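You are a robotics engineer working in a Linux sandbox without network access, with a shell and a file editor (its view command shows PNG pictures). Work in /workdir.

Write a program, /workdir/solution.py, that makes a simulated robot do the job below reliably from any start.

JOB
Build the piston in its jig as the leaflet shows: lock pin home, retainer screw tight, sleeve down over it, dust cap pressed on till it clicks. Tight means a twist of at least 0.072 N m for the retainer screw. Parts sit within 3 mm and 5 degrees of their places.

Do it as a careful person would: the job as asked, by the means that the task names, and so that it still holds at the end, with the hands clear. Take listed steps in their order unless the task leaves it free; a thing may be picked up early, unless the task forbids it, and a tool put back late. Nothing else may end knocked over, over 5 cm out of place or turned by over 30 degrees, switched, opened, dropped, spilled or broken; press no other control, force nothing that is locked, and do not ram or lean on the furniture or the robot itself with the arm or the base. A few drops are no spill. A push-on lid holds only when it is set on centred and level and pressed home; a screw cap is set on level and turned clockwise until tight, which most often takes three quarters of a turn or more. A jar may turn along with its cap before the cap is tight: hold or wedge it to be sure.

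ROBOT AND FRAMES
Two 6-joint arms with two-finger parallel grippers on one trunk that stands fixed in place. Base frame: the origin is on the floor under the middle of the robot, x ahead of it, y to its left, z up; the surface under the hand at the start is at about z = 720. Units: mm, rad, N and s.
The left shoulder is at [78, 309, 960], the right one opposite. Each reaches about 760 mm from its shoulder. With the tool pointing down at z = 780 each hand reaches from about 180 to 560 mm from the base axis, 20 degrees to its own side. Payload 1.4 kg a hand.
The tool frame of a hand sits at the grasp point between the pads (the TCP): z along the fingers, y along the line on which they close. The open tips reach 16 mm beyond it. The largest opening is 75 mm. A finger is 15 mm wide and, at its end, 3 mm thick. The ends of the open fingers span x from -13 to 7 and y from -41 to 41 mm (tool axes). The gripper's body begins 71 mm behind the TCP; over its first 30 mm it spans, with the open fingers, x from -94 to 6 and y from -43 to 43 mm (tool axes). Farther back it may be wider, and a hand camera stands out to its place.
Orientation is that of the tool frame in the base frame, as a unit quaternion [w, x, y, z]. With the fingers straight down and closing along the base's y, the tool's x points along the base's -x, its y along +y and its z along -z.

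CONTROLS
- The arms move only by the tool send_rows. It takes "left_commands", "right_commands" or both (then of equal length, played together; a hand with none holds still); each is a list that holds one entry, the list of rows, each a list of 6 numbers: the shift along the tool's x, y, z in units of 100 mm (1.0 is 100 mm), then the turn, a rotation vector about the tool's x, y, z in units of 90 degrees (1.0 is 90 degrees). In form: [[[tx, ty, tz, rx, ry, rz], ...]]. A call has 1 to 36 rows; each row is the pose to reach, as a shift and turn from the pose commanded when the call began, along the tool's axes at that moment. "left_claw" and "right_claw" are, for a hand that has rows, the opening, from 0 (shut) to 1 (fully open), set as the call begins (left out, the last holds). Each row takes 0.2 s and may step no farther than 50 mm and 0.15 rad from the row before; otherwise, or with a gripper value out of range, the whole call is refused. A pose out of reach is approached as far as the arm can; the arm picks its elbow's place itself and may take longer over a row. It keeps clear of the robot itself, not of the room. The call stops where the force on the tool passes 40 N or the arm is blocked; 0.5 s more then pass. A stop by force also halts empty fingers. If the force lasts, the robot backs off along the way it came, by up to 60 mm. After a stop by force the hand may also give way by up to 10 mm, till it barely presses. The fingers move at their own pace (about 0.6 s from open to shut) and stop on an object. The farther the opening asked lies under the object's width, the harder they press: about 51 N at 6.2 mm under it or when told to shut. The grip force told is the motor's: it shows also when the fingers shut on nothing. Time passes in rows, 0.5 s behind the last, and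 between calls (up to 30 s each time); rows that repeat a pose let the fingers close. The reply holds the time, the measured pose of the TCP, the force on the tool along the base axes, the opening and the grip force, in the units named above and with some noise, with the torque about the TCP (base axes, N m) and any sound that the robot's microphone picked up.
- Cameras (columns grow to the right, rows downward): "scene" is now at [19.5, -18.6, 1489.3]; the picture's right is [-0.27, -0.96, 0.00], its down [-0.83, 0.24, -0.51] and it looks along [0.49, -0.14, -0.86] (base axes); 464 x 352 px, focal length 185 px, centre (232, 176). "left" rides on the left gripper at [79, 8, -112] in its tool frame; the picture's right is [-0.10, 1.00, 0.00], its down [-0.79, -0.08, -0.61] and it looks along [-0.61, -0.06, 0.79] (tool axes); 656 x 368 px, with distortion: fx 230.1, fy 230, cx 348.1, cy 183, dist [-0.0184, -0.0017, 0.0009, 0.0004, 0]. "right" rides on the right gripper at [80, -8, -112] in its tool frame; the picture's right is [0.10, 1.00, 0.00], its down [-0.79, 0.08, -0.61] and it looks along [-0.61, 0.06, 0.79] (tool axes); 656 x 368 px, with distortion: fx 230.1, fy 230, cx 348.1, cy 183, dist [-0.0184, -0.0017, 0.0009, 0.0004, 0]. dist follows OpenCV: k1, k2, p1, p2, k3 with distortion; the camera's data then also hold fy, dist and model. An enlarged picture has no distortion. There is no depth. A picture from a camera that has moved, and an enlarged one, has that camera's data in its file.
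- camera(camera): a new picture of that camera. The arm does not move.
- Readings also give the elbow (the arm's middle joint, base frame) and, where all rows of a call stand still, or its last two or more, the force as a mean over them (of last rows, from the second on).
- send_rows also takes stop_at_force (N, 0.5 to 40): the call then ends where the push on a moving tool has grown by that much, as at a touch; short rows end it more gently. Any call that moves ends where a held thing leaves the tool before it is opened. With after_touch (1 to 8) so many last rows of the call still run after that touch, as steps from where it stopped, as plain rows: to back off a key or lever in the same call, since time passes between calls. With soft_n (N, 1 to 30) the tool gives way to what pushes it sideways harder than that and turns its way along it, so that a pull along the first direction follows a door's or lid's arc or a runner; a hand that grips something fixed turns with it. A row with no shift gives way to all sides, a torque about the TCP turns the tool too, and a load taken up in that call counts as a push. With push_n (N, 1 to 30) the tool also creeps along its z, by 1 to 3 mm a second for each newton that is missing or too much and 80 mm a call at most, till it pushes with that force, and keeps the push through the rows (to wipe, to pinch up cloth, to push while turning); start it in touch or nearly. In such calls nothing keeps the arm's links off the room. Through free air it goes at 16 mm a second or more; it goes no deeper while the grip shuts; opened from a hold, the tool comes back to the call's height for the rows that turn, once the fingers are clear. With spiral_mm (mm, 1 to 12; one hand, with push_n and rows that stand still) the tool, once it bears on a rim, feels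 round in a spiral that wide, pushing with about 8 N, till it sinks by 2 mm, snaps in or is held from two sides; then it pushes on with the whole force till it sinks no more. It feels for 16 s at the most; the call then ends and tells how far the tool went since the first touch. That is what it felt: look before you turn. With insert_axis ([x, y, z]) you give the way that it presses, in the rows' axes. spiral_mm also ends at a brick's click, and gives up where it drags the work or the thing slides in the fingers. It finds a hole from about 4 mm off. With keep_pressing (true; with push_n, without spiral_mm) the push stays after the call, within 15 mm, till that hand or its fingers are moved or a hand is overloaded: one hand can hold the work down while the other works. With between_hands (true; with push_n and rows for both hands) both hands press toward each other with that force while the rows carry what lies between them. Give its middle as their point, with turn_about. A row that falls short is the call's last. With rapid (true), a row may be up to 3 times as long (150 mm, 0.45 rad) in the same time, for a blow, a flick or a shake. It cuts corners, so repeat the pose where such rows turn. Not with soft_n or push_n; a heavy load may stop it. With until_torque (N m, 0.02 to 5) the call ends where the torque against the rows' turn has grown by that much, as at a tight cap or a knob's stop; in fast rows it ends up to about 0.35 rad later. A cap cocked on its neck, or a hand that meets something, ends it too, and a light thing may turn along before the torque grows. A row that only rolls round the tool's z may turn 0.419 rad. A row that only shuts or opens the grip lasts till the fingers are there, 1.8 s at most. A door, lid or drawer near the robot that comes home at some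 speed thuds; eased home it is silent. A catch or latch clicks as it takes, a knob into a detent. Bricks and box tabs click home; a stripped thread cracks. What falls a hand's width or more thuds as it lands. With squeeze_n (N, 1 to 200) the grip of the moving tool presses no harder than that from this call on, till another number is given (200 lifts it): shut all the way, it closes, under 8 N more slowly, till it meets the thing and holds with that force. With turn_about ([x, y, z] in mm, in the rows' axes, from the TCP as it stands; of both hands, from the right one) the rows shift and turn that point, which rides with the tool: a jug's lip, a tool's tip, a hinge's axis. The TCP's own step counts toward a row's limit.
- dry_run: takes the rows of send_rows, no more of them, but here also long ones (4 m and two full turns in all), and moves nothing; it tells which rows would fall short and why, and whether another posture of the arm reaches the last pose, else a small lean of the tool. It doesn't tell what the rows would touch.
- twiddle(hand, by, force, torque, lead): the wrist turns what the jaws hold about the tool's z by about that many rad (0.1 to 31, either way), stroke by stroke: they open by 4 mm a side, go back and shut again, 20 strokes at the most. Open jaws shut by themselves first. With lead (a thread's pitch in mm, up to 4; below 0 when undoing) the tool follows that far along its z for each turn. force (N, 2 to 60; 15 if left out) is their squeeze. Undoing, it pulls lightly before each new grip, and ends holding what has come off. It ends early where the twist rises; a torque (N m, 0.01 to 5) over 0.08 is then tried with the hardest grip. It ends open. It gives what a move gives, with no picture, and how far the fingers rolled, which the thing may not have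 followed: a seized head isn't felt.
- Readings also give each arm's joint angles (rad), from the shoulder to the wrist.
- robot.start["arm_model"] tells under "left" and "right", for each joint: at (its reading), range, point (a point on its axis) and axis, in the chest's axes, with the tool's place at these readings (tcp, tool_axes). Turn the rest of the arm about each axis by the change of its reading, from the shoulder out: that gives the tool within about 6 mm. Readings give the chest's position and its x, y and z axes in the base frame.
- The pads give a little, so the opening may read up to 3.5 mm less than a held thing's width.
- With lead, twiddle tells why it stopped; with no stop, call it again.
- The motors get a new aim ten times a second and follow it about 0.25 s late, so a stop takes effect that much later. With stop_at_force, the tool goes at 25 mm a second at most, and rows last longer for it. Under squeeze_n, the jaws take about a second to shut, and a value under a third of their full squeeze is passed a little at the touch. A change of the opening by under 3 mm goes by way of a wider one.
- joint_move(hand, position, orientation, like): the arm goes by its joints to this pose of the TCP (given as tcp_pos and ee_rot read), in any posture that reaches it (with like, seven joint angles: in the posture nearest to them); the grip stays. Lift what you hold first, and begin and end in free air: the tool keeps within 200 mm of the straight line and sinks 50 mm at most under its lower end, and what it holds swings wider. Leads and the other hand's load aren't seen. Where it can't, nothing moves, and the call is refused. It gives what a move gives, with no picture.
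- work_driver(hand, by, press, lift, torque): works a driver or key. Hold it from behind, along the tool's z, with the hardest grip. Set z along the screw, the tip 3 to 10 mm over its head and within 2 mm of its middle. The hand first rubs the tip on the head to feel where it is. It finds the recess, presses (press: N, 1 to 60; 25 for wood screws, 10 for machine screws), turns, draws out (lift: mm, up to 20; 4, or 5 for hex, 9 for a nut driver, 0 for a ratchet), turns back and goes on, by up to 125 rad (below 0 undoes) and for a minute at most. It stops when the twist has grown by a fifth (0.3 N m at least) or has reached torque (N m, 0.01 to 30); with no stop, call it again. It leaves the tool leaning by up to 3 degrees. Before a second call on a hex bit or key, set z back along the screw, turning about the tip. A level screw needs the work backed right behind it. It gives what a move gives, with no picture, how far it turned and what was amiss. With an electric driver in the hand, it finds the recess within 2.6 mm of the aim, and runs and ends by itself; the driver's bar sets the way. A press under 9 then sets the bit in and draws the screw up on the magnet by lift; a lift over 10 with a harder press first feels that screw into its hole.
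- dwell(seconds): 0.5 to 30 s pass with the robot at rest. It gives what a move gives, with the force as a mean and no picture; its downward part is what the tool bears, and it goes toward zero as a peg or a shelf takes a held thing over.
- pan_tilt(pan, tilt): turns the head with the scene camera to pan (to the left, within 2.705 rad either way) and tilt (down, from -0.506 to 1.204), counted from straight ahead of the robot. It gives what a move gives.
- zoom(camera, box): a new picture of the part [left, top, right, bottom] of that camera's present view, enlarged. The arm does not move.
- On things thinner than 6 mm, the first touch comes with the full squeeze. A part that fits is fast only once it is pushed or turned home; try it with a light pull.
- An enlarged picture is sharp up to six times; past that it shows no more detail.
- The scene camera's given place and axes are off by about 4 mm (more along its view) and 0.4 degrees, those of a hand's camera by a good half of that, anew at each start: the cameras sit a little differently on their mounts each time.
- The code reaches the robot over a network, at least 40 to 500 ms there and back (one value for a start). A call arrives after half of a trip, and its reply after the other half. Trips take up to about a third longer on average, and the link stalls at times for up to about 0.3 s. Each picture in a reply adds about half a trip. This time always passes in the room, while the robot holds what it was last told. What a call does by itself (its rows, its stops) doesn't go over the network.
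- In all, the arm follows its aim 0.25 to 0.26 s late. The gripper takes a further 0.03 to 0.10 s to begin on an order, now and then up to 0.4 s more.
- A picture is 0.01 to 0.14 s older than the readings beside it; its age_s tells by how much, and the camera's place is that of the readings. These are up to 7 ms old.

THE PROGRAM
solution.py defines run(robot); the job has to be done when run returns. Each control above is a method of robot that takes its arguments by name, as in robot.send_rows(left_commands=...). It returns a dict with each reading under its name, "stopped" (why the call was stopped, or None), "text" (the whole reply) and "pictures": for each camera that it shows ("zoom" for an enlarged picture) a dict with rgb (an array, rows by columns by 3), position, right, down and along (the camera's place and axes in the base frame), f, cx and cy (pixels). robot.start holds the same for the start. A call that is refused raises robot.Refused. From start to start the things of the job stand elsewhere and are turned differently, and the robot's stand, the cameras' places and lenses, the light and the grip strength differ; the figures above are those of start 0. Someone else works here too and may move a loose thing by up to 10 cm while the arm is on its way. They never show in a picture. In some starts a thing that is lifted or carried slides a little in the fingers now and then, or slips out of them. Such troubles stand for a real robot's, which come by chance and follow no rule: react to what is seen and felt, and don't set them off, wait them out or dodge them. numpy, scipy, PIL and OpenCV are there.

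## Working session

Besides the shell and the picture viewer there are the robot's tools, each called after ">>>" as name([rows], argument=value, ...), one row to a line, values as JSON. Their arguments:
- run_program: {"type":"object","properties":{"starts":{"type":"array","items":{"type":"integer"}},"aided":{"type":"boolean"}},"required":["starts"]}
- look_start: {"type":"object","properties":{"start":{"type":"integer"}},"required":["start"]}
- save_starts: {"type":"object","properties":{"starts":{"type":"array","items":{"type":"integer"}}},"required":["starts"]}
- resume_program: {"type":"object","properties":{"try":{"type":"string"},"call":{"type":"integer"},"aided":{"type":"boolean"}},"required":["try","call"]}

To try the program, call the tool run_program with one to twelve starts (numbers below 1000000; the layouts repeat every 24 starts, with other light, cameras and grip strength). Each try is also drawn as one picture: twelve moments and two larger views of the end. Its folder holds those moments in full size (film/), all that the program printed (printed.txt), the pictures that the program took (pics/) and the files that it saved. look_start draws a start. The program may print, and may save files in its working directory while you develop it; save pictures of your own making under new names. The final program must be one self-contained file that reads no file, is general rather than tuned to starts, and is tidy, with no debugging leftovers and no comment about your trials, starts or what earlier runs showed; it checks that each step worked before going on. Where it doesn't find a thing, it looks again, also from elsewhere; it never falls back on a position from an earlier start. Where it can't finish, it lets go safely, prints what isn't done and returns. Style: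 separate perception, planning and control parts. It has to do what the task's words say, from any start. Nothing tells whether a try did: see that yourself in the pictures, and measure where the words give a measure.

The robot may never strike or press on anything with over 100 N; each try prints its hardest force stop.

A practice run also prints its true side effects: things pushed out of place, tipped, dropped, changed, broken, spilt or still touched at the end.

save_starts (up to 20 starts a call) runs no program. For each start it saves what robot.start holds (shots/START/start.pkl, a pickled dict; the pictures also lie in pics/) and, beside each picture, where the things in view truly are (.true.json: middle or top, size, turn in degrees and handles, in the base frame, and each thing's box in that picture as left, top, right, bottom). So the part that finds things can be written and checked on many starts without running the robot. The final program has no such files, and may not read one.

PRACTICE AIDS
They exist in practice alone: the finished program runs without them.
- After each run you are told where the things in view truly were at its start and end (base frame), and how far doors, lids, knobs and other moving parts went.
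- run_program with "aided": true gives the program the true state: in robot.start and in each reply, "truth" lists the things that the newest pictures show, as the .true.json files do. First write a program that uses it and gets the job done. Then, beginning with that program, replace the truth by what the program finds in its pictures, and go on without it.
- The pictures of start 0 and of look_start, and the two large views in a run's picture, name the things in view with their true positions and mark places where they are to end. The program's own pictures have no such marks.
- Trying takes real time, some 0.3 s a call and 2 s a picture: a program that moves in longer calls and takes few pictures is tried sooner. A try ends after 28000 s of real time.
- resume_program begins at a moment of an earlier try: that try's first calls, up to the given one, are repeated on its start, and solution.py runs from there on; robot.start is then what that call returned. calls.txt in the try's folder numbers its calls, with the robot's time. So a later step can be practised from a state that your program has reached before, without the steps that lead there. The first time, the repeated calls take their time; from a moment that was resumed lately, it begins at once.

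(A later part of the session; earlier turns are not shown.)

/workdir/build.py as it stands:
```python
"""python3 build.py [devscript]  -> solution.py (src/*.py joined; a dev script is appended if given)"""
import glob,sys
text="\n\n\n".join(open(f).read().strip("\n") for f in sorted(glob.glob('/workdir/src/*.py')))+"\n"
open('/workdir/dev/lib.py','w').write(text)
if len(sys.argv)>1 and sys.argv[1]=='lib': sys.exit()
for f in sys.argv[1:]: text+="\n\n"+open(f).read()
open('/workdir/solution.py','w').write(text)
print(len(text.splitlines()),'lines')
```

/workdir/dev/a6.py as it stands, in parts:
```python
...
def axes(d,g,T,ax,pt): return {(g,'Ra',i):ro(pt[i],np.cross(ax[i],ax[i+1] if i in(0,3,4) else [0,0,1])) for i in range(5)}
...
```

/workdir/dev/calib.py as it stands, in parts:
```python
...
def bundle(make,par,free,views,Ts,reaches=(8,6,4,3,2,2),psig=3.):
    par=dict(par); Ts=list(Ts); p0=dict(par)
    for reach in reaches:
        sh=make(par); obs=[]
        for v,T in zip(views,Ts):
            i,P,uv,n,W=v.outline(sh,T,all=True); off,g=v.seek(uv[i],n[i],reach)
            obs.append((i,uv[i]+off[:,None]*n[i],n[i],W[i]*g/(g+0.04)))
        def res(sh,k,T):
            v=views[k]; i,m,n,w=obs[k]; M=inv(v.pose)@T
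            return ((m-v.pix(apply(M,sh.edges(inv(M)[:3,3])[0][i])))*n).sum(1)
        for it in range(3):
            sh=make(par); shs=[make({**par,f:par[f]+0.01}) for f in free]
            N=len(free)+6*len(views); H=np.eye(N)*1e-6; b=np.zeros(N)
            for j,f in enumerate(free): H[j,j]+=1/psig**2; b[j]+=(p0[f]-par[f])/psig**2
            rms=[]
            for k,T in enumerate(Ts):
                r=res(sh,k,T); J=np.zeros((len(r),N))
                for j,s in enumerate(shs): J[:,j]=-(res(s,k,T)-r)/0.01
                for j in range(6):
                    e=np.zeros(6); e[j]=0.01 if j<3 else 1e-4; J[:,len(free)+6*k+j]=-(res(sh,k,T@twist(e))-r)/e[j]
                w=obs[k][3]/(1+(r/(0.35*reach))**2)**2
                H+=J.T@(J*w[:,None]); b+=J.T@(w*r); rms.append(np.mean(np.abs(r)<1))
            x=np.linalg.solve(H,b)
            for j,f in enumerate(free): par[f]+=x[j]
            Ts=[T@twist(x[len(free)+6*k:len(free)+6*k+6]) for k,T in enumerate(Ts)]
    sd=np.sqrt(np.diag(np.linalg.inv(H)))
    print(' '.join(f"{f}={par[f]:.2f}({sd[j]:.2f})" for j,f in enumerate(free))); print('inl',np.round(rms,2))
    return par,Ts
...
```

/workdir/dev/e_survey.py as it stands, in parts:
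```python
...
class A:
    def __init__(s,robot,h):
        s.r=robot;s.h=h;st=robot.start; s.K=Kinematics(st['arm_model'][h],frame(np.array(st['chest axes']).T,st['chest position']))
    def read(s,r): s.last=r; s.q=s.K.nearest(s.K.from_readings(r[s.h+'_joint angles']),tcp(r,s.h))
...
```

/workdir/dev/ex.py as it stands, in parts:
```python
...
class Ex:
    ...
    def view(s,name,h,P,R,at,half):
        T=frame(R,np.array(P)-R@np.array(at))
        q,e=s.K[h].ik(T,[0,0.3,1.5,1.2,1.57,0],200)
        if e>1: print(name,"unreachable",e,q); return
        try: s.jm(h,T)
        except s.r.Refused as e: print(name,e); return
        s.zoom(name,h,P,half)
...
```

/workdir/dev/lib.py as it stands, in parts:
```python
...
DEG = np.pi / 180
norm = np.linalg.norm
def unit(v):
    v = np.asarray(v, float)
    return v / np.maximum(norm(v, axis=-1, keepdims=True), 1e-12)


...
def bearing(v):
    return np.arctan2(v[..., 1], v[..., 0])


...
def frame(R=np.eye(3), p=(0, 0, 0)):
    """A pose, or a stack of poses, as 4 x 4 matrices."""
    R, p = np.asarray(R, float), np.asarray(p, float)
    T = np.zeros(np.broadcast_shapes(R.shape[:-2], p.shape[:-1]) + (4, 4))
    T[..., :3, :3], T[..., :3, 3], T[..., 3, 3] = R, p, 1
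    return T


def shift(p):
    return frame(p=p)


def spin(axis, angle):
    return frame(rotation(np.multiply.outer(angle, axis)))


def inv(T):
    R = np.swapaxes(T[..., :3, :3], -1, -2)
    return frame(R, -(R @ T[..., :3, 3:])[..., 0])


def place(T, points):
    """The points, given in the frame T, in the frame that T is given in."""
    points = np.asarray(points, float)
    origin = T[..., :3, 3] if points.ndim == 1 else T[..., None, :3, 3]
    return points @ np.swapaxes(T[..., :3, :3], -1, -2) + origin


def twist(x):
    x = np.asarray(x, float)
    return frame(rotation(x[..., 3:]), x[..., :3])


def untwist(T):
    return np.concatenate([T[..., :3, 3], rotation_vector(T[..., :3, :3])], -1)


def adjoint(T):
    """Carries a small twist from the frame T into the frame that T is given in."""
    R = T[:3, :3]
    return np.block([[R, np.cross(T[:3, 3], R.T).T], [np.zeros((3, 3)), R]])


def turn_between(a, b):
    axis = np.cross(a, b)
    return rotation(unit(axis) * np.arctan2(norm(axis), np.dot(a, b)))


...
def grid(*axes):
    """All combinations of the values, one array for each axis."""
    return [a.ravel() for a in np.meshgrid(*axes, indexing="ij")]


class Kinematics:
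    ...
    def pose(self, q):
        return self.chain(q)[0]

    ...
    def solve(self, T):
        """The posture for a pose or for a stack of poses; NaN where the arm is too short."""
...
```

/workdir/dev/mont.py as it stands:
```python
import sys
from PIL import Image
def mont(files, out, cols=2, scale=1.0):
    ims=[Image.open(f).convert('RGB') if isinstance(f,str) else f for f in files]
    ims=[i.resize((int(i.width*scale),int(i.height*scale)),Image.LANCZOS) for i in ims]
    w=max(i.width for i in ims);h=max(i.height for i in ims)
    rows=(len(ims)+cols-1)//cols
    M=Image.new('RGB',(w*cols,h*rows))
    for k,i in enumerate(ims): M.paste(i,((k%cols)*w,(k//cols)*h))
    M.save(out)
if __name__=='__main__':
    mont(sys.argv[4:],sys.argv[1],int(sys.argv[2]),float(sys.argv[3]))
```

View /tmp/a.png

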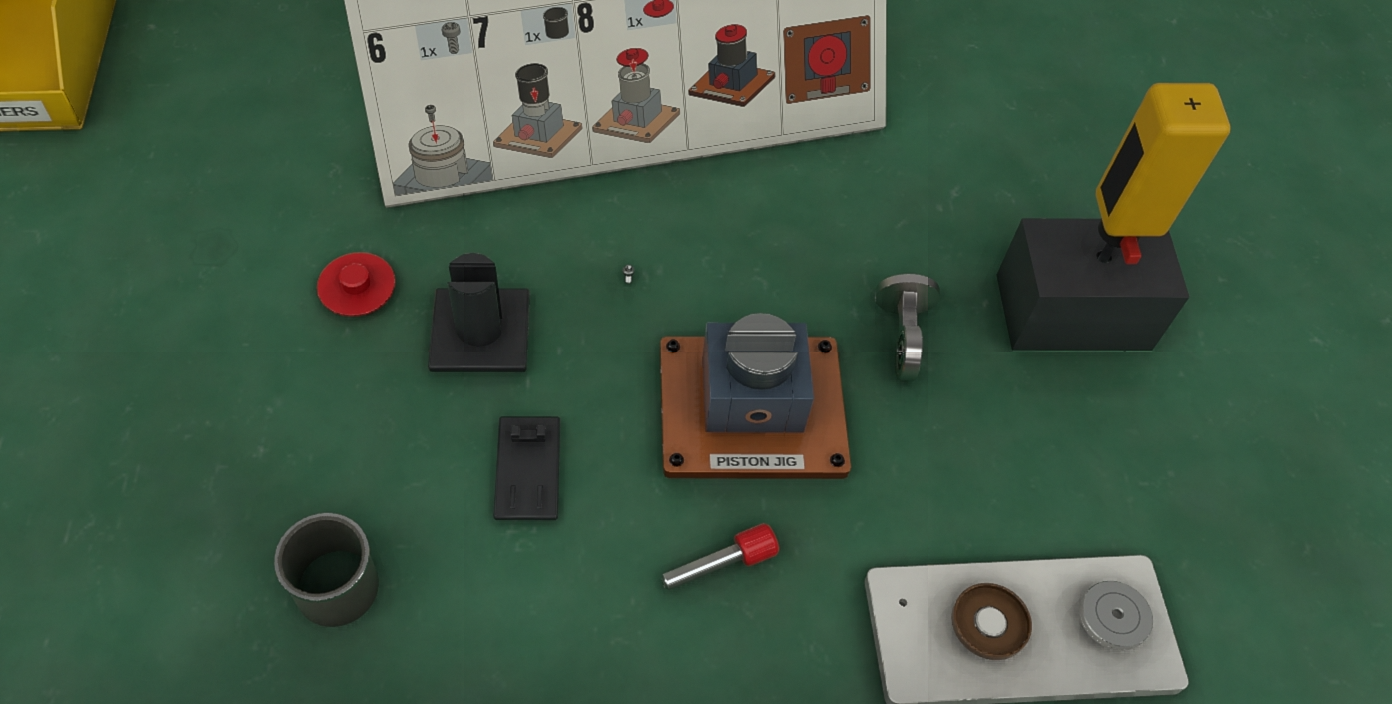

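View /tmp/b.png

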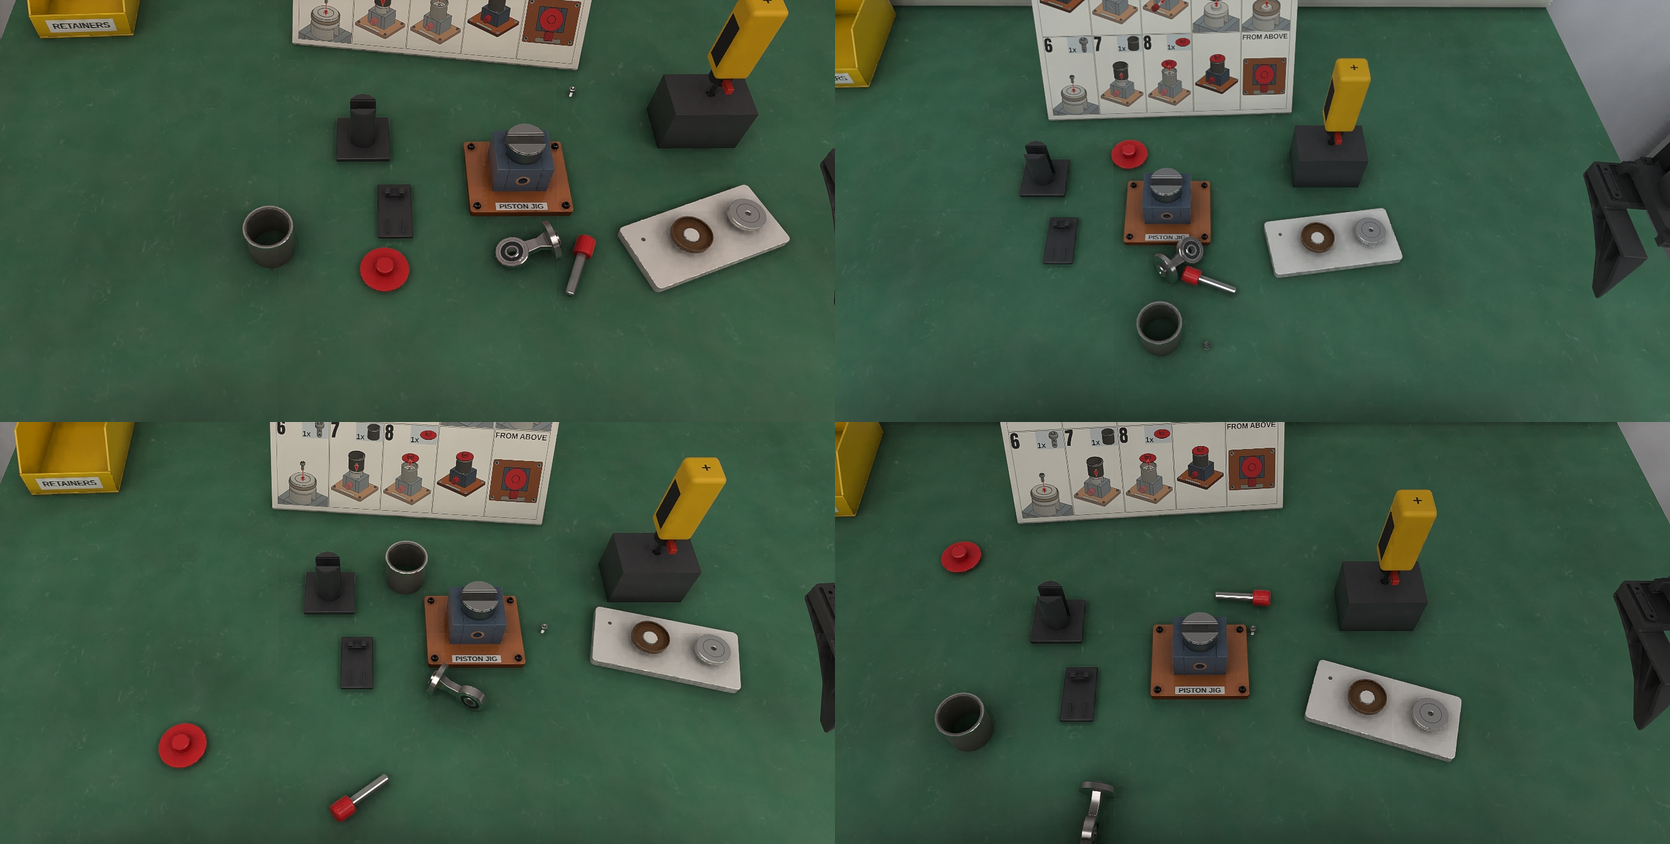

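```bash
cd /workdir/src; cat > 20_shapes.py <<'E'
# ======================================================================================================
# Models
# ======================================================================================================

HERE = np.eye(4)
ALONG_X = spin(Y, np.pi / 2)


def ring(radius, z, count, arc=(0, 2 * np.pi)):
    a = arc[0] + (arc[1] - arc[0]) * (np.arange(count) + 0.5) / count
    return np.c_[radius * np.cos(a), radius * np.sin(a), np.full(count, z)]


def spaced(a, b, gap):
    count = max(2, round(norm(np.subtract(b, a)) / gap))
    return np.linspace(a, b, 2 * count + 1)[1::2]


class Hull:
    """A convex body that blocks the view."""

    def __init__(self, corners, shrink=0.35):
        self.corners = np.asarray(corners, float)
        planes = np.unique(ConvexHull(self.corners).equations.round(5), axis=0)
        self.normals, self.offsets = planes[:, :3], planes[:, 3] + shrink

    def hides(self, eye, points):
        a, b = self.normals @ eye + self.offsets, points @ self.normals.T + self.offsets
        t = a / np.where(abs(a - b) < 1e-9, 1e-9, a - b)
        enters, leaves = np.where((a > 0) & (b <= 0), t, 0).max(1), np.where((a <= 0) & (b > 0), t, 1).min(1)
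        return (enters < leaves) & ~((a > 0) & (b > 0)).any(1)


class Prism:
    """A box whose upright edges are rounded, up to a cylinder; it is what the hands keep clear of."""

    def __init__(self, pose, half, corner=0.0):
        self.pose, self.half, self.corner = pose, np.asarray(half, float), corner

    def moved(self, T):
        return Prism(T @ self.pose, self.half, self.corner)

    def distance(self, points):
        out = abs((points - self.pose[:3, 3]) @ self.pose[:3, :3]) - self.half + [self.corner, self.corner, 0]
        side = norm(np.maximum(out[..., :2], 0), axis=-1) + np.minimum(out[..., :2].max(-1), 0) - self.corner
        return np.hypot(np.maximum(side, 0), np.maximum(out[..., 2], 0)) + np.minimum(np.maximum(side, out[..., 2]), 0)


class Shape:
    """The edges, coloured surfaces and solid bodies of a thing, in its own frame."""

    def __init__(self, gap=2.0):
        self.gap = gap
        self.edge_rows = np.zeros((0, 7))
        self.spots, self.spot_colours = np.zeros((0, 3)), []
        self.skin = np.zeros((0, 3))
        self.walls, self.hulls, self.prisms = [], [], []

    def edge(self, points, ways, weight):
        if weight:
            self.edge_rows = np.vstack([self.edge_rows, np.c_[points, ways, np.full(len(points), weight)]])

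    def line(self, a, b, weight=1.0):
        points = spaced(a, b, self.gap)
        self.edge(points, np.tile(unit(np.subtract(b, a)), (len(points), 1)), weight)

    def circle(self, radius, z, weight=1.0, T=HERE, arc=(0, 2 * np.pi)):
        points = ring(radius, z, max(10, round(radius * (arc[1] - arc[0]) / self.gap)), arc)
        self.edge(place(T, points), unit(np.cross(Z, points)) @ T[:3, :3].T, weight)

    def paint(self, colour, points):
        if colour:
            self.spots = np.vstack([self.spots, points])
            self.spot_colours += [colour] * len(points)

    def drum(self, radius, bottom, top, colour=None, rims=(1, 1), T=HERE, bore=0.0, opaque=True):
        self.circle(radius, bottom, rims[0], T)
        self.circle(radius, top, rims[1], T)
        self.walls.append((radius, spaced(bottom, top, self.gap), T))
        rims = np.vstack([ring(radius, bottom, 24), ring(radius, top, 24)])
        if opaque:
            self.hulls.append(Hull(place(T, rims)))
        self.prisms.append(Prism(T @ shift((bottom + top) / 2 * Z), [radius, radius, (top - bottom) / 2], radius))
        count = max(6, round(radius / self.gap))
        side = np.vstack([ring(radius, z, count) for z in spaced(bottom, top, 5 * self.gap)])
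        ends = [ring(r, z, count) for r in spaced(bore, radius, 5 * self.gap) for z in (bottom, top)]
        self.paint(colour, place(T, np.vstack([side] + ends * opaque)))
        self.skin = np.vstack([self.skin, place(T, np.vstack([rims[::2], side[::2]]))])

    def block(self, low, high, colour=None, corner=0.0, weights=(1, 1, 1)):
        """weights: of the lower, the upright and the upper edges."""
        low, high = np.array(low, float), np.array(high, float)
        corners = np.array(list(itertools.product(*zip(low, high))))
        for a, b in itertools.combinations(corners, 2):
            if np.count_nonzero(a - b) == 1:
                trim = unit(b - a) * max(corner, 1) * (a[2] == b[2])
                self.line(a + trim, b - trim, weights[1 if a[2] != b[2] else 0 if a[2] == low[2] else 2])
        self.hulls.append(Hull(corners))
        self.prisms.append(Prism(shift((low + high) / 2), (high - low) / 2, corner))
        steps = np.c_[grid(*[[0, 0.2, 0.5, 0.8, 1]] * 3)[0], np.c_[tuple(grid(*[[0, 0.2, 0.5, 0.8, 1]] * 3)[1:])]]
        self.paint(colour, low + steps[(steps % 1 == 0).sum(1) == 1] * (high - low))
        self.skin = np.vstack([self.skin, low + steps[(steps % 1 == 0).sum(1) > 1] * (high - low)])

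    def edges(self, eye):
        """Rows of point, direction and weight, with the outlines of the round bodies as seen from eye."""
        rows = [self.edge_rows]
        for radius, heights, T in self.walls:
            local = (eye - T[:3, 3]) @ T[:3, :3]
            away = max(np.hypot(local[0], local[1]), 1e-6)
            for a in bearing(local) + np.array([-1, 1]) * np.arccos(min(1, radius / away)):
                points = place(T, [radius * np.cos(a), radius * np.sin(a), 0]) + heights[:, None] * T[:3, 2]
                rows.append(np.c_[points, np.tile(np.r_[T[:3, 2], away > 1.05 * radius], (len(points), 1))])
        return np.vstack(rows)

    def hides(self, eye, points):
        hidden = np.zeros(len(points), bool)
        for hull in self.hulls:
            hidden |= hull.hides(eye, points)
        return hidden
E
sed -i 's/steps = np.c_\[grid.*/steps = np.array(list(itertools.product([0, 0.2, 0.5, 0.8, 1], repeat=3)))/' 20_shapes.py
cat > 21_things.py <<'E'
TABLE = 720.0


def jig_shape():
    """From the foot of the post; the pin's hole faces -x and the slot runs along y."""
    s = Shape(3.0)
    s.block([-62.5, -65.5, 0], [50.6, 65.5, 10.1], "orange", 6, (0.3, 0, 1))
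    s.block([-30.84, -34.96, 10.1], [30.84, 34.96, 57.7], "blue")
    for x in (-59.8, -48):
        s.line([x, -33, 10.1], [x, 33, 10.1])
    for y in (-33, 33):
        s.line([-59.8, y, 10.1], [-48, y, 10.1])
    for radius in (9.17, 5.36):
        s.circle(radius, -30.84, 1.5, shift(33.5 * Z) @ ALONG_X)
    s.drum(23.75, 57.7, 80, rims=(0, 0))
    for middle, z in itertools.product((0, np.pi), (57.7, 80)):
        s.circle(23.75, z, arc=(middle - 1.15, middle + 1.15))
    for x in (-7.74, 7.74):
        s.line([x, -19, 80], [x, 19, 80])
    return s


def rod_shape(disc=23.64, thick=7.0, boss=7.85, top=12.1, drop=46.5, eye=19.4, half=6.2, race=13.3, hub=8.0,
              bore=5.6, wide=10.1, narrow=5.5, bend=8.0, web=3.9, tap=2.5):
    """From the underside of the disc, z toward the boss, x along the eye's bore."""
    s = Shape()
    s.drum(disc, 0, thick, "metal", bore=8)
    s.drum(boss, thick, top, rims=(0.5, 1))
    s.circle(tap, top)
    E = shift(-drop * Z) @ ALONG_X
    s.drum(eye, -half, half, "metal", T=E, bore=6)
    for x in (-half, half):
        for radius, weight in ((race, 1), (hub, 1), (bore, 0.5)):
            s.circle(radius, x, weight, E)
    side = [(wide, 0), (wide, -bend), (narrow, 18.5 - drop)]
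    for x, y in itertools.product((-web, web), (-1, 1)):
        for (y0, z0), (y1, z1) in zip(side, side[1:]):
            s.line([x, y * y0, z0], [x, y * y1, z1])
    s.hulls.append(Hull([[x, y * w, z] for x in (-web, web) for y in (-1, 1) for w, z in side]))
    s.prisms.append(Prism(shift(-14 * Z), [web, wide, 14]))
    return s


def pin_shape(shaft=5.0, length=57.2, point=4.0, knob=11.4, back=23.3, chamfer=1.5, face=9.7):
    """From the knob's shoulder, z toward the point."""
    s = Shape(1.6)
    s.drum(shaft, 0, length - 1.2, "metal", rims=(0.5, 0))
    s.circle(point, length)
    s.drum(knob, chamfer - back, -chamfer, "red", rims=(0.6, 0.6))
    s.circle(face, -back)
    s.circle(face, 0)
    return s


def seal_shape(outer=24.5, inner=23.0, height=7.2, hole=8.97, floor=1.9, foot=24.3):
    s = Shape()
    s.drum(outer, 0, height, "brown", rims=(0, 1), opaque=False)
    s.circle(foot, 0)
    s.circle(inner, height, 0.5)
    s.circle(hole, floor)
    s.hulls.append(Hull(np.vstack([ring(outer, 0, 24), ring(outer, floor, 24)])))
    s.paint("brown", np.vstack([ring(r, floor, 16) for r in (13, 19)]))
    return s


def retainer_shape(radius=22.3, low=0.5, high=7.3, top=7.8, groove=13.0, hole=3.2):
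    s = Shape()
    s.drum(radius, low, high, "grey", bore=5)
    s.circle(groove, top, 0.7)
    s.circle(hole, top, 2)
    return s


def screw_shape(shank=2.4, length=12.1, head=4.45, rim=2.4, crown=3.5, top=3.5, recess=2.5):
    """From the underside of the head, z toward the recess."""
    s = Shape(0.7)
    s.drum(shank, -length, 0, "metal", rims=(1, 0))
    s.drum(head, 0, rim, "metal")
    s.circle(crown, top, 0.5)
    s.circle(recess, top, 0.5)
    return s


def sleeve_shape(body=27.27, flange=29.1, height=52.07, under=49.5, mouth=26.3):
    s = Shape(2.5)
    s.drum(body, 0, under, "dark", rims=(1, 0), bore=25)
    s.drum(flange, under, height, rims=(0.5, 1))
    s.circle(mouth, height)
    return s


def cap_shape(brim=29.0, under=4.0, upper=6.3, knob=10.0, shoulder=17.5, crown=8.5, top=19.0, plug=24.5):
    s = Shape()
    s.drum(plug, 0, under, rims=(0.5, 0))
    s.drum(brim, under, upper, "red", bore=10)
    s.drum(knob, upper, shoulder, "red", rims=(0.5, 0.7))
    s.circle(crown, top, 0.5)
    return s


def board_shape(long=95.0, wide=45.0, thick=12.0):
    s = Shape(5.0)
    s.block([-long, -wide, 0], [long, wide, thick], "white", 6, (0.3, 0, 1))
    return s


def stand_shape(deep=38.0, wide=55.0, height=70.0):
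    """The block that holds the driver."""
    s = Shape(4.0)
    s.block([-deep, -wide, 0], [deep, wide, height], "dark", weights=(1, 0.6, 1))
    return s


def fork_shape(half=36.0, thick=6.0, post=18.0, height=76.0):
    s = Shape(4.0)
    s.block([-half, -half, 0], [half, half, thick], "dark", 2, (1, 0, 0.6))
    s.drum(post, thick, height, "dark", rims=(0.3, 0.6))
    return s


def rest_shape(long=45.0, wide=22.0, thick=5.0):
    s = Shape(4.0)
    s.block([-long, -wide, 0], [long, wide, thick], "dark", 2, (1, 0, 0.6))
    s.prisms.append(Prism(shift(8 * Z), [long - 5, 14, 8]))
    return s


def driver_shape(deep=21.0, wide=21.0, low=97.0, top=206.0, nose=12.0, neck=72.0, bit=3.0):
    """From the point of the bit, z up the body; the way bar sticks out along -x."""
    s = Shape(3.0)
    s.block([-deep, -wide, low], [deep, wide, top], "yellow", 4)
    s.drum(nose, neck, low, rims=(0.5, 0))
    s.drum(bit, 4, neck, rims=(0, 0))
    return s
E
cat > 30_vision.py <<'E'
# ======================================================================================================
# Perception
# ======================================================================================================

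# colour: typical RGB, spread of the hue, spread of the brightness (both on a log scale)
COLOURS = {
    "mat": ((51, 83, 63), 0.09, 0.8),
    "orange": ((135, 72, 40), 0.2, 0.6),
    "blue": ((52, 60, 78), 0.12, 0.7),
    "red": ((145, 25, 30), 0.3, 0.7),
    "brown": ((72, 48, 30), 0.15, 0.6),
    "yellow": ((165, 125, 12), 0.3, 0.7),
    "white": ((165, 163, 160), 0.1, 0.3),
    "grey": ((120, 121, 121), 0.1, 0.45),
    "dark": ((44, 46, 46), 0.1, 0.5),
}
WAYS = 12
CHANNEL = {name: WAYS + i for i, name in enumerate([*COLOURS, "metal"])}


def log_colour(rgb):
    level = np.log(np.asarray(rgb, np.float32) + 25)
    brightness = level.mean(-1, keepdims=True)
    return brightness, level - brightness


def likeness(rgb, colour):
    """How much each pixel looks like that colour, from 0 to 1."""
    if colour == "metal":
        return 1 - likeness(rgb, "mat") - np.minimum(likeness(rgb, "red"), 1 - likeness(rgb, "mat"))
    typical, hue_spread, spread = COLOURS[colour]
    (brightness, hue), (level, shade) = log_colour(rgb), log_colour(typical)
    return np.exp(-0.5 * (((hue - shade) ** 2).sum(-1) / hue_spread ** 2 + ((brightness - level)[..., 0] / spread) ** 2))


class View:
    """An undistorted picture and the pose of its camera (x right, y down, z ahead)."""

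    def __init__(self, rgb, focal, centre, pose):
        self.rgb, self.focal, self.centre, self.pose = rgb, focal, np.array(centre) - 0.5, pose
        self.size = np.array(rgb.shape[1::-1])
        brightness, hue = log_colour(cv2.GaussianBlur(rgb.astype(np.float32), (0, 0), 0.9))
        self.image = np.ascontiguousarray(brightness + 2 * hue)
        self.screens = []
        self.maps = {}

    @property
    def eye(self):
        return self.pose[:3, 3]

    def pixels(self, local):
        return self.centre + self.focal * local[..., :2] / np.maximum(local[..., 2:], 1)

    def project(self, points):
        return self.pixels((points - self.eye) @ self.pose[:3, :3])

    def inside(self, uv, border=2):
        return ((uv > border) & (uv < self.size - 1 - border)).all(-1)

    def depth(self, points):
        return (points - self.eye) @ self.pose[:3, 2]

    def ray(self, uv):
        flat = (np.asarray(uv, float) - self.centre) / self.focal
        return unit(flat @ self.pose[:3, :2].T + self.pose[:3, 2])

    def at_height(self, uv, z):
        ray = self.ray(uv)
        return self.eye + ray * (z - self.eye[2]) / np.minimum(ray[..., 2:], -0.02)

    def screened(self, points, but=None):
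        hidden = np.zeros(len(points), bool)
        for shape, T in self.screens:
            if shape is not but:
                back = inv(T)
                hidden |= shape.hides(place(back, self.eye), place(back, points))
        return hidden

    def silhouette(self, things, scale=1):
        mask = np.zeros(np.round(self.size[::-1] / scale).astype(int), np.uint8)
        for shape, T in things:
            for hull in shape.hulls:
                corners = place(T, hull.corners)
                if self.depth(corners).min() > 5:
                    outline = np.clip(self.project(corners) / scale, -9999, 9999).round().astype(np.int32)
                    cv2.fillConvexPoly(mask, cv2.convexHull(outline), 1)
        return mask

    def outline(self, shape, T):
        """The edge points of a shape that face the camera: point, pixel, normal, weight, and whether in sight."""
        M = inv(self.pose) @ T
        eye = inv(M)[:3, 3]
        rows = shape.edges(eye)
        local = place(M, rows[:, :3])
        uv = self.pixels(local)
        run = self.pixels(local + 0.1 * rows[:, 3:6] @ M[:3, :3].T) - uv
        keep = (rows[:, 6] > 0) & (local[:, 2] > 20) & (norm(run, axis=1) * local[:, 2] / self.focal > 0.02)
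        keep &= ~shape.hides(eye, rows[:, :3])
        points, uv = rows[keep, :3], uv[keep]
        in_sight = self.inside(uv) & ~self.screened(place(T, points), shape)
        return points, uv, unit(run[keep, ::-1]) * [-1, 1], rows[keep, 6], in_sight

    def spots(self, shape, T):
        """The pixels and colours of the coloured surfaces that are in sight."""
        points = place(T, shape.spots)
        uv = self.project(points)
        keep = ~shape.hides(place(inv(T), self.eye), shape.spots) & self.inside(uv) & ~self.screened(points, shape)
        return uv[keep], np.array(shape.spot_colours, str)[keep]

    def seek(self, uv, normals, reach):
        """For each pixel: how far along its normal the likeliest edge lies, and how strong it is."""
        steps = np.arange(-np.ceil(reach) - 2, np.ceil(reach) + 2.1, 0.5)
        profile = 0
        for aside in (-1.5, 0, 1.5):
            at = (uv + aside * normals[:, ::-1] * [1, -1])[:, None] + steps[:, None] * normals[:, None]
            profile += cv2.remap(self.image, at.astype(np.float32), None, cv2.INTER_LINEAR, None, cv2.BORDER_REPLICATE)
        slope = norm(profile[:, 2:] - profile[:, :-2], axis=2) / 3
        before, middle, after, steps = slope[:, :-2], slope[:, 1:-1], slope[:, 2:], steps[2:-2]
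        merit = np.sqrt(np.minimum(middle, 0.25)) * np.exp(-(steps / reach) ** 2) * (middle >= after) * (middle > before)
        best = np.arange(len(uv)), merit.argmax(1)
        a, b, c = before[best], middle[best], after[best]
        between_steps = np.clip(0.5 * (a - c) / np.minimum(a - 2 * b + c, -1e-9), -0.5, 0.5)
        return steps[best[1]] + 0.5 * between_steps, b * (merit[best] > 0)

    def evidence(self, scale):
        """Coarse maps, one for edges of each direction and one for each colour."""
        if scale not in self.maps:
            size = tuple(np.round(self.size / scale).astype(int))
            image, rgb = (cv2.resize(a, size, interpolation=cv2.INTER_AREA) for a in (self.image, self.rgb))
            gx, gy = cv2.Sobel(image, -1, 1, 0) / 8, cv2.Sobel(image, -1, 0, 1) / 8
            xx, yy, xy = (gx * gx).sum(2), (gy * gy).sum(2), (gx * gy).sum(2)
            maps = []
            for a in np.arange(WAYS) * np.pi / WAYS:
                across = np.maximum(np.cos(a) ** 2 * xx + np.sin(a) ** 2 * yy + np.sin(2 * a) * xy, 0)
                clean = np.maximum(np.sqrt(across) - np.sqrt(np.maximum(xx + yy - across, 0)), 0)
                maps.append(cv2.dilate(np.float32(clean / (clean + 0.04)), np.ones((2, 2), np.uint8)))
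            self.maps[scale] = np.array(maps + [likeness(rgb, colour) for colour in CHANNEL], np.float32)
        return self.maps[scale]


def slide(view, shape, poses, reach, level=False, spare=()):
    """Slides each pose across the picture by up to reach mm to where it matches best; the best come first.

    With level, a pose keeps its height. The silhouettes of the things in spare count for little.
    """
    middle = shape.skin.mean(0)
    density = view.focal / max(np.median(view.depth(place(poses, middle))), 30)
    scale = int(np.clip(round(density * shape.gap * 0.8), 1, 8))
    span = int(np.ceil(min(reach * density / scale, 60)))
    maps = view.evidence(scale)
    if spare:
        maps = maps * (1 - 0.8 * cv2.dilate(view.silhouette(spare, scale), np.ones((3, 3)))).astype(np.float32)
    pad = 2 * span + 1
    maps = np.pad(maps, ((0, 0), (pad, pad), (pad, pad)), constant_values=0.15)
    windows = np.lib.stride_tricks.sliding_window_view(maps, (pad, pad), (1, 2))
    found = []
    for T in poses:
        _, uv, normals, weights, in_sight = view.outline(shape, T)
        spots, colours = view.spots(shape, T)
        if in_sight.sum() < 10:
            continue
        unseen = weights[~in_sight].sum() / weights.sum()
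        some = np.flatnonzero(in_sight)[::1 + in_sight.sum() // 160]
        channels = np.r_[np.round(bearing(normals[some]) * WAYS / np.pi) % WAYS, [CHANNEL[c] for c in colours]]
        shares = np.r_[weights[some] / weights[some].sum(), np.full(len(spots), 0.35 / max(len(spots), 1))]
        cells = np.round((np.vstack([uv[some], spots]) + 0.5) / scale).astype(int) + span + 1
        scores = np.tensordot(shares.astype(np.float32), windows[channels.astype(int), cells[:, 1], cells[:, 0]], 1)
        centre = place(T, middle)
        pixel = view.project(centre) + (np.array(np.unravel_index(scores.argmax(), scores.shape)[::-1]) - span) * scale
        goal = view.at_height(pixel, centre[2]) if level else view.eye + view.ray(pixel) * norm(centre - view.eye)
        found.append((scores.max() * (1 - 0.4 * unseen), shift(goal - centre) @ T))
    return [T for _, T in sorted(found, key=lambda item: -item[0])]


def belief(T, shifts, turns, middle=(0, 0, 0)):
    """What is known of a pose, as the information on its twist: spreads along and about the world's axes."""
    to_world = adjoint(frame(T[:3, :3]) @ shift(-np.asarray(middle)))
    return to_world.T @ np.diag(np.r_[shifts * np.ones(3), turns * np.ones(3)] ** -2.0) @ to_world


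class Fit:
    """A shape drawn onto the edges of one or more views: its pose, how well it matches, and how sure that is."""

    def __init__(self, views, shape, T, prior, reaches=(8, 6, 4, 3, 2.5, 2), anchor=None):
        anchor = T if anchor is None else anchor
        self.information = np.zeros((6, 6))
        for reach in reaches:
            matches = [m for m in (self.match(view, shape, T, reach) for view in views) if m]
            for _ in range(2):
                terms = [self.normal_equations(T, reach, *m) for m in matches]
                self.information = sum((t[0] for t in terms), np.zeros((6, 6)))
                pull = sum(t[1] for t in terms) - prior @ untwist(inv(anchor) @ T)
                T = T @ twist(np.linalg.solve(self.information + prior, pull))
        self.pose = T
        self.edges, self.colour, self.seen = np.mean([self.judge(view, shape, T) for view in views], 0)
        self.score = self.edges * (0.4 + 0.6 * self.colour) * (0.6 + 0.4 * self.seen)

    @staticmethod
    def match(view, shape, T, reach):
        points, uv, normals, weights, ok = view.outline(shape, T)
        if ok.sum() >= 5:
            offsets, strength = view.seek(uv[ok], normals[ok], reach)
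            weights = weights[ok] * strength / (strength + 0.04)
            return view, points[ok], uv[ok] + offsets[:, None] * normals[ok], normals[ok], weights

    @staticmethod
    def normal_equations(T, reach, view, points, pixels, normals, weights):
        M = inv(view.pose) @ T
        local = place(M, points)
        miss = ((pixels - view.pixels(local)) * normals).sum(1)
        lever = np.c_[normals, -(normals * local[:, :2]).sum(1) / local[:, 2]] * view.focal / local[:, 2:] @ M[:3, :3]
        J = np.c_[lever, np.cross(points, lever)]
        weights = 0.25 * weights / (1 + (miss / (0.35 * reach)) ** 2) ** 2
        return J.T @ (J * weights[:, None]), J.T @ (weights * miss)

    @staticmethod
    def judge(view, shape, T):
        """The share of edges that are there, of colours that are right, and of the outline that is in sight."""
        _, uv, normals, weights, ok = view.outline(shape, T)
        if ok.sum() < 10:
            return 0, 0, 0
        offsets, strength = view.seek(uv[ok], normals[ok], 2.5)
        slack = np.clip(0.2 * view.focal / view.depth(T[:3, 3]), 0.7, 1.5)
        edges = np.average(strength / (strength + 0.02) * np.exp(-0.5 * (offsets / slack) ** 2), weights=weights[ok])
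        spots, colours = view.spots(shape, T)
        rgb = view.rgb[tuple(spots.round().astype(int).T[::-1])]
        right = [np.minimum(1, 2 * likeness(rgb[colours == c], c)).sum() for c in set(colours)]
        return edges, (sum(right) + 0.5) / (len(spots) + 1), weights[ok].sum() / weights.sum()
E
cd /workdir; python3 build.py lib; cd dev; cat > dv.py <<'E'
"""dev helpers on top of lib.py"""
from lib import *
import pickle,glob,inspect,time
from PIL import Image
from mont import mont
np.set_printoptions(precision=2,suppress=True,linewidth=190)
def campose(p): return frame(Rotation.from_matrix(np.array([p["right"],p["down"],p["along"]]).T).as_matrix(),p["position"])
def mkview(p): return View(p['rgb'],p['f'],(p['cx'],p['cy']),campose(p))
def load(f): return mkview(pickle.load(open(f,'rb')))
JIG={0:(530,-150),7:(530,-150),8:(530,-150),9:(530,-150),1:(580,-200),2:(480,-150),5:(480,-150),3:(530,50),4:(530,-100),11:(530,-100),6:(480,-100),10:(480,0)}
def jigpose(s): return shift([*JIG[s],720])
def survey(s):
    d=pickle.load(open(f'/workdir/runs/015_start{s}/survey.pkl','rb')); t=d['tiles']
    v=mkview(dict(t[0],rgb=np.vstack([np.hstack([x['rgb'] for x in t[i:i+3]]) for i in (0,3)])))
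    return v,{x['name'].split()[-1]:x for x in d['truth']},d
def draw(v,things,scale=2,crop=True,pad=15):
    im=cv2.resize(v.rgb,None,fx=scale,fy=scale,interpolation=cv2.INTER_CUBIC); U=[]
    for k,(shape,T) in enumerate(things):
        _,uv,n,W,ok=v.outline(shape,T); uv=uv[ok]; U.append(uv)
        for p in (uv+.5)*scale-.5: cv2.circle(im,(int(round(p[0])),int(round(p[1]))),1 if scale>2.5 else 0,[(255,255,0),(0,255,255),(255,0,255)][k%3],-1)
    U=np.vstack(U) if U else []
    if crop and len(U):
        lo=np.maximum((U.min(0)-pad)*scale,0).astype(int); hi=((U.max(0)+pad)*scale).astype(int); im=im[lo[1]:hi[1],lo[0]:hi[0]]
    return Image.fromarray(im)
def sheet(ims,out='/tmp/a.png',cols=5,size=300):
    mont([i.resize((max(1,int(i.width*size/max(i.size))),max(1,int(i.height*size/max(i.size)))),Image.LANCZOS) for i in ims],out,cols)
def bundle(make,free,views,Ts,priors,reaches=(6,4,3,2.5,2,2),psig=2.,par=None):
    """shape parameters shared, one pose per view (priors: information matrices)"""
    par=dict({k:p.default for k,p in inspect.signature(make).parameters.items()},**(par or {})); p0=dict(par); free=free or list(par); Ts=list(Ts); T0=list(Ts); F=len(free)
    for reach in reaches:
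        sh=make(**par); H=np.eye(F)/psig**2; b=np.array([p0[f]-par[f] for f in free])/psig**2; others=[]; keep=[]
        for f in free:
            for e in (.01,-.01):
                o=make(**{**par,f:par[f]+e})
                if len(o.edges(np.ones(3)*99))==len(sh.edges(np.ones(3)*99)): break
            others.append((o,e))
        for k,(v,T) in enumerate(zip(views,Ts)):
            T=Ts[k]=Fit([v],sh,T,priors[k],(reach,),T0[k]).pose; m=Fit.match(v,sh,T,reach)
            if not m: continue
            _,P,px,n,w=m; M=inv(v.pose)@T; eye=inv(M)[:3,3]; E=sh.edges(eye)[:,:3]
            i=np.array([np.abs(E-p).sum(1).argmin() for p in P]); L=place(M,P); r=((px-v.pixels(L))*n).sum(1)
            a=np.c_[n,-(n*L[:,:2]).sum(1)/L[:,2]]*v.focal/L[:,2:]@M[:3,:3]
            J=np.c_[np.array([((o.edges(eye)[i,:3]-P)/e*a).sum(1) for o,e in others]).T,a,np.cross(P,a)]
            w=.25*w/(1+(r/(.35*reach))**2)**2; A=J.T@(J*w[:,None]); g=J.T@(w*r); A[F:,F:]+=priors[k]; g[F:]-=priors[k]@untwist(inv(T0[k])@T)
            S=np.linalg.solve(A[F:,F:],A[F:,:F]); H+=A[:F,:F]-A[:F,F:]@S; b+=g[:F]-S.T@g[F:]; keep.append((k,S))
        x=np.linalg.solve(H,b)
        for j,f in enumerate(free): par[f]+=x[j]
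        for k,S in keep: Ts[k]=Ts[k]@twist(-S@x)
    sd=np.sqrt(np.diag(np.linalg.inv(H))); sh=make(**par)
    print(make.__name__,', '.join(f"{f}={par[f]:.2f}" for f in free),'\n  sd',sd,'edges',np.array([Fit.judge(v,sh,T)[0] for v,T in zip(views,Ts)]))
    return par,Ts
def register(v,T0,reach=40):
    sh=jig_shape(); c=T0[:3,3]
    P=slide(v,sh,shift(c)@spin(v.pose[:3,2],np.array([-4,0,4])*DEG),reach)
    if not P: return None
    f=max((Fit([v],sh,T,belief(T,15,.1),(12,10,8,6,4,3,2,2)) for T in P[:2]),key=lambda f:f.score)
    return f
E
cat > t1.py <<'E'
from dv import *
ims=[];V=[]
for s in range(12):
    v,tr,d=survey(s); T0=jigpose(s); t=time.time(); sh=jig_shape()
    T=slide(v,sh,T0[None],30,True)[0]; f=Fit([v],sh,T,belief(T,(10,10,4),.01))
    print(s,untwist(inv(T0)@f.pose)*np.repeat([1,57.3],3),np.round([f.edges,f.colour,f.seen,time.time()-t],2))
    v.pose=T0@inv(f.pose)@v.pose; V.append(v)
for make,off in ((stand_shape,(70,-250,0)),(fork_shape,(50,200,0)),(rest_shape,(-60,150,0)),(driver_shape,(70,-250,20))):
    Ts=[slide(v,make(),(jigpose(s)@shift(off))[None],15,True)[0] for s,v in enumerate(V)]
    if make in (stand_shape,driver_shape,fork_shape): Ts=[jigpose(s)@shift(off) for s in range(12)]
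    par,Ts=bundle(make,None,V,Ts,[belief(T,(1,1,.1) if make==driver_shape else (5,5,.1),.003) for T in Ts],(12,10,8,6,4,3,2,2),psig=5)
    print('  ',np.mean([(inv(jigpose(s))@T)[:3,3] for s,T in enumerate(Ts)],0),np.std([(inv(jigpose(s))@T)[:3,3] for s,T in enumerate(Ts)],0))
    ims+=[draw(V[i],[(make(**par),Ts[i])],3) for i in (1,6,3)]
Ts=[shift([*survey(s)[1]['board']['centre'][:2],720])@spin(Z,survey(s)[1]['board']['yaw']*DEG) for s in range(12)]
par,Ts=bundle(board_shape,None,V,Ts,[belief(T,(2,2,.1),(.003,.003,.03)) for T in Ts],(8,6,4,3,2,2),psig=5); ims+=[draw(V[i],[(board_shape(**par),Ts[i])],3) for i in (1,6,3)]
sheet(ims)
E
python3 t1.py
```

```text
0 [-5.47 -4.05  3.06 -0.19 -0.03  0.26] [0.82 0.62 1.   0.32]
1 [-3.45 -0.24 -2.73 -0.1  -0.13  0.08] [0.81 0.6  1.   0.42]
2 [-3.19 -3.21  0.8  -0.07 -0.28 -0.28] [0.79 0.55 1.   0.28]
3 [-12.69  -1.57   2.78   0.17  -0.04  -0.03] [0.75 0.54 1.   0.31]
4 [-0.84  0.37  2.98 -0.12 -0.33 -0.17] [0.78 0.58 1.   0.27]
5 [-14.11  -0.32   1.42  -0.17  -0.02  -0.09] [0.78 0.58 1.   0.26]
6 [-2.22 -4.02 -0.51  0.02 -0.18 -0.14] [0.77 0.56 1.   0.36]
7 [-9.55  9.57 -2.83  0.17  0.09  0.09] [0.83 0.52 1.   0.69]
8 [-3.44  0.71  2.7  -0.25 -0.24 -0.  ] [0.81 0.49 1.   0.38]
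9 [ 0.43 -3.28 -1.25 -0.07 -0.21  0.03] [0.82 0.6  1.   0.31]
10 [-1.54 -0.79  0.15  0.06 -0.14  0.05] [0.84 0.77 1.   0.44]
11 [-3.14 -1.74  4.41 -0.1  -0.31  0.06] [0.69 0.65 1.   0.25]
stand_shape deep=34.88, wide=52.43, height=69.56 
  sd [0.12 0.08 0.25] edges [0.79 0.79 0.75 0.77 0.75 0.74 0.77 0.43 0.4  0.78 0.78 0.78]
   [  78.08 -250.32    0.  ] [4.08 0.29 0.  ]
fork_shape half=35.86, thick=5.45, post=17.22, height=74.81 
  sd [0.11 0.39 0.12 0.43] edges [0.75 0.71 0.68 0.72 0.72 0.73 0.43 0.76 0.74 0.47 0.7  0.75]
   [ 59.29 200.37   0.  ] [3.27 0.28 0.  ]
rest_shape long=41.02, wide=22.18, thick=0.07 
  sd [0.12 0.07 0.41] edges [0.87 0.68 0.86 0.83 0.8  0.8  0.85 0.74 0.86 0.81 0.85 0.87]
   [-53.79 160.47   0.  ] [1.64 0.28 0.  ]
driver_shape deep=20.80, wide=18.52, low=101.60, top=209.63, nose=12.38, neck=69.78, bit=1.87 
  sd [0.15 0.11 0.48 0.33 0.33 0.88 0.25] edges [0.34 0.29 0.32 0.42 0.33 0.3  0.34 0.35 0.36 0.34 0.37 0.32]
   [  70.94 -248.6    20.  ] [0.18 0.16 0.  ]
board_shape long=95.24, wide=42.68, thick=12.29 
  sd [0.14 0.18 0.68] edges [0.4  0.63 0.55 0.47 0.58 0.38 0.48 0.57 0.62 0.64 0.59 0.33]
```

View /tmp/a.png

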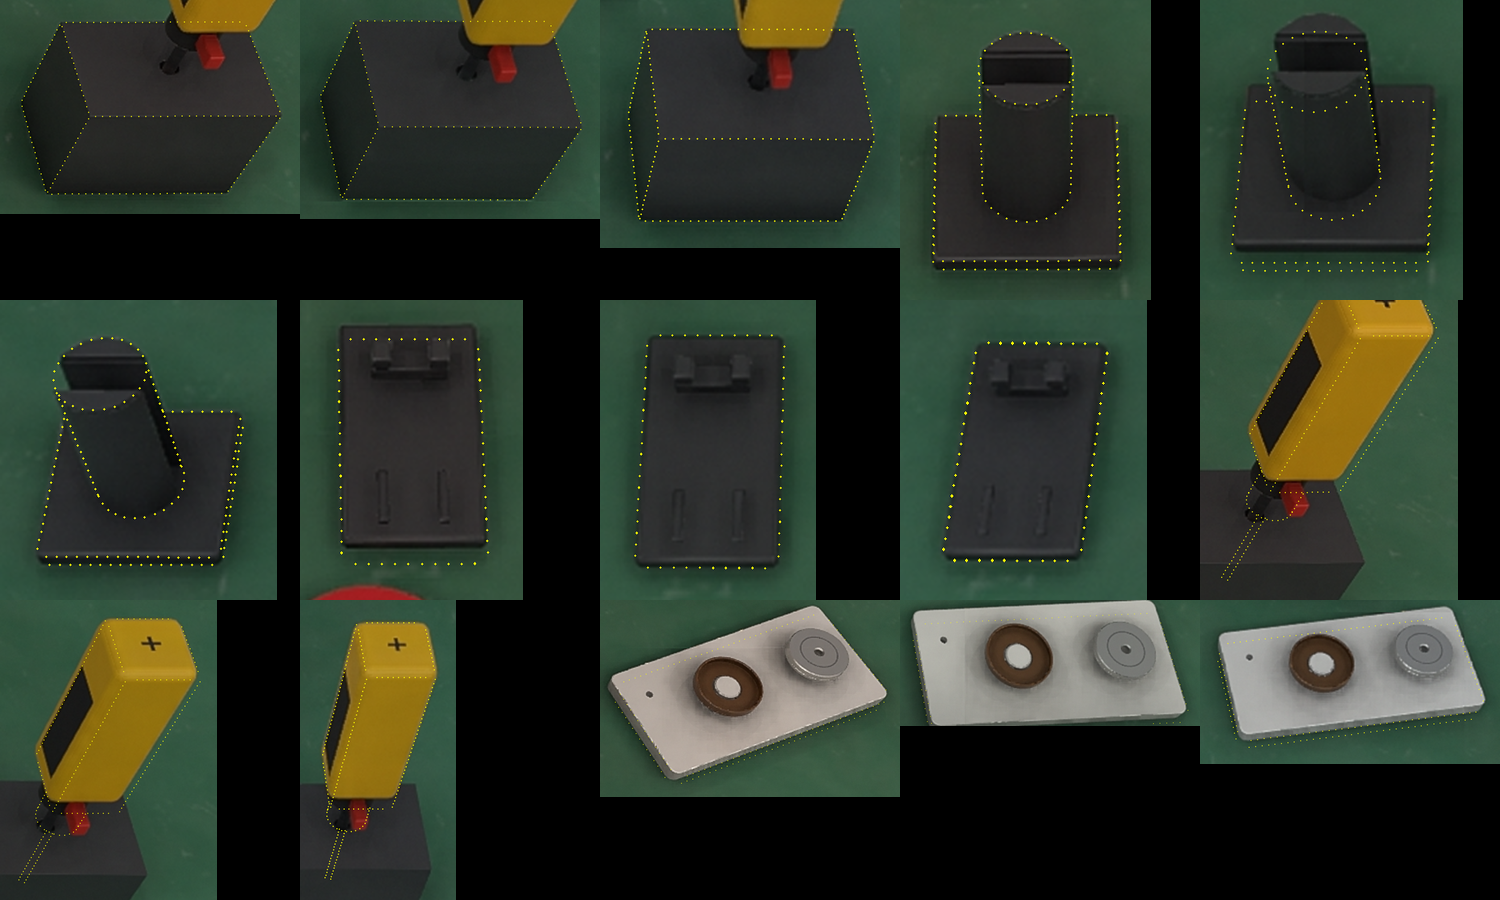

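```bash
cd /workdir/dev; sed -i 's/def jigpose(s): return shift(\[\*JIG\[s\],720\])/def jigpose(s): return shift([JIG[s][0]-10,JIG[s][1],720])/' dv.py; cat > t2.py <<'E'
from dv import *
out={}
for s in (1,3,7):
  for f in sorted(glob.glob(f'../runs/012_start{s}/*_jig.pkl')):
    v=load(f); T0=jigpose(s); r=register(v,T0,45)
    if r is None or r.edges<.6 or r.seen<.4: print('skip',f[8:],r and np.round([r.edges,r.seen],2)); continue
    p=pickle.load(open(f.replace('_jig',''),'rb')); tag=f.split('/')[-1].split('_')[0]
    out.setdefault(tag,[]).append((s,p,T0@inv(r.pose)@campose(p),r.edges))
print({k:np.round([x[3] for x in v],2) for k,v in out.items()})
pickle.dump(out,open('posed.pkl','wb'))
E
python3 t2.py; cat > t3.py <<'E'
from dv import *
D=pickle.load(open('posed.pkl','rb')); ims=[]
def lying(c,az,tilt,roll,mid):
    R=spin(Z,az*DEG)@spin(Y,tilt*DEG)@spin(Z,roll*DEG); return shift(c)@R@shift(-mid*Z)
def go(tag,make,poses,free=None,sh=(3,3,1.),tu=.01,par=None,show=3):
    V=[]
    for s,p,C,e in D[tag]:
        v=mkview(p); v.pose=C; v.screens=[(jig_shape(),jigpose(s))]; V.append(v)
    shape=make(**(par or {})); Ts=[]
    for v in V:
        P=slide(v,shape,np.array(poses),12,True)[:3]
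        Ts.append(max((Fit([v],shape,T,belief(T,sh,tu if tu<.05 else .15)) for T in P),key=lambda f:f.score).pose)
    c=np.median([T[:3,3] for T in Ts],0); M=Ts[int(np.argmin([norm(T[:3,3]-c) for T in Ts]))]
    for it in range(2):
        p,Tn=bundle(make,free,V,Ts,[belief(T,(.6,.6,.3),(.004,.004,.02) if tu<.05 else .02) for T in Ts],par=par,psig=1.)
        ax=unit(np.median([T[:3,2] for T in Tn],0)); c=np.median([T[:3,3] for T in Tn],0)
        if tu<.05: c[2]=poses[0][2,3]; ax=Z
        Ts=[frame(turn_between(T[:3,2],ax)@T[:3,:3],c) for T in Tn]
    print('  at',c,ax,np.std([T[:3,3] for T in Tn],0))
    ims.extend(draw(v,[(make(**p),T)],3) for v,T in list(zip(V,Tn))[:show])
go('rod',rod_shape,[lying([452,-198,736],a,75,0,-27) for a in range(-100,-60,8)],tu=.1)
go('pin',pin_shape,[lying([430,-258,729],a,96,0,17) for a in (150,157,164)],tu=.1)
go('seal',seal_shape,[shift([458,-172,742])])
go('retainer',retainer_shape,[shift([469,-251,741])],['radius','low','high','top','groove','hole'])
go('cap',cap_shape,[shift([627,117,720])],show=2)
go('sleeve',sleeve_shape,[shift([395,-154,720])])
go('screw',screw_shape,[shift([459,-54,732])])
sheet(ims,cols=5,size=330)
E
python3 t3.py
```

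```text
skip 012_start1/pin_left0_jig.pkl [0.56 1.  ]
skip 012_start1/pin_left1_jig.pkl [0.58 1.  ]
skip 012_start1/pin_left2_jig.pkl [0.59 1.  ]Traceback (most recent call last):
  File "/workdir/dev/t2.py", line 7, in <module>
    p=pickle.load(open(f.replace('_jig',''),'rb')); tag=f.split('/')[-1].split('_')[0]
                  ~~~~^^^^^^^^^^^^^^^^^^^^^^^^^^^
FileNotFoundError: [Errno 2] No such file or directory: '../runs/012_start1/s.pkl'
Traceback (most recent call last):
  File "/workdir/dev/t3.py", line 2, in <module>
    D=pickle.load(open('posed.pkl','rb')); ims=[]
                  ~~~~^^^^^^^^^^^^^^^^^^
FileNotFoundError: [Errno 2] No such file or directory: 'posed.pkl'
```

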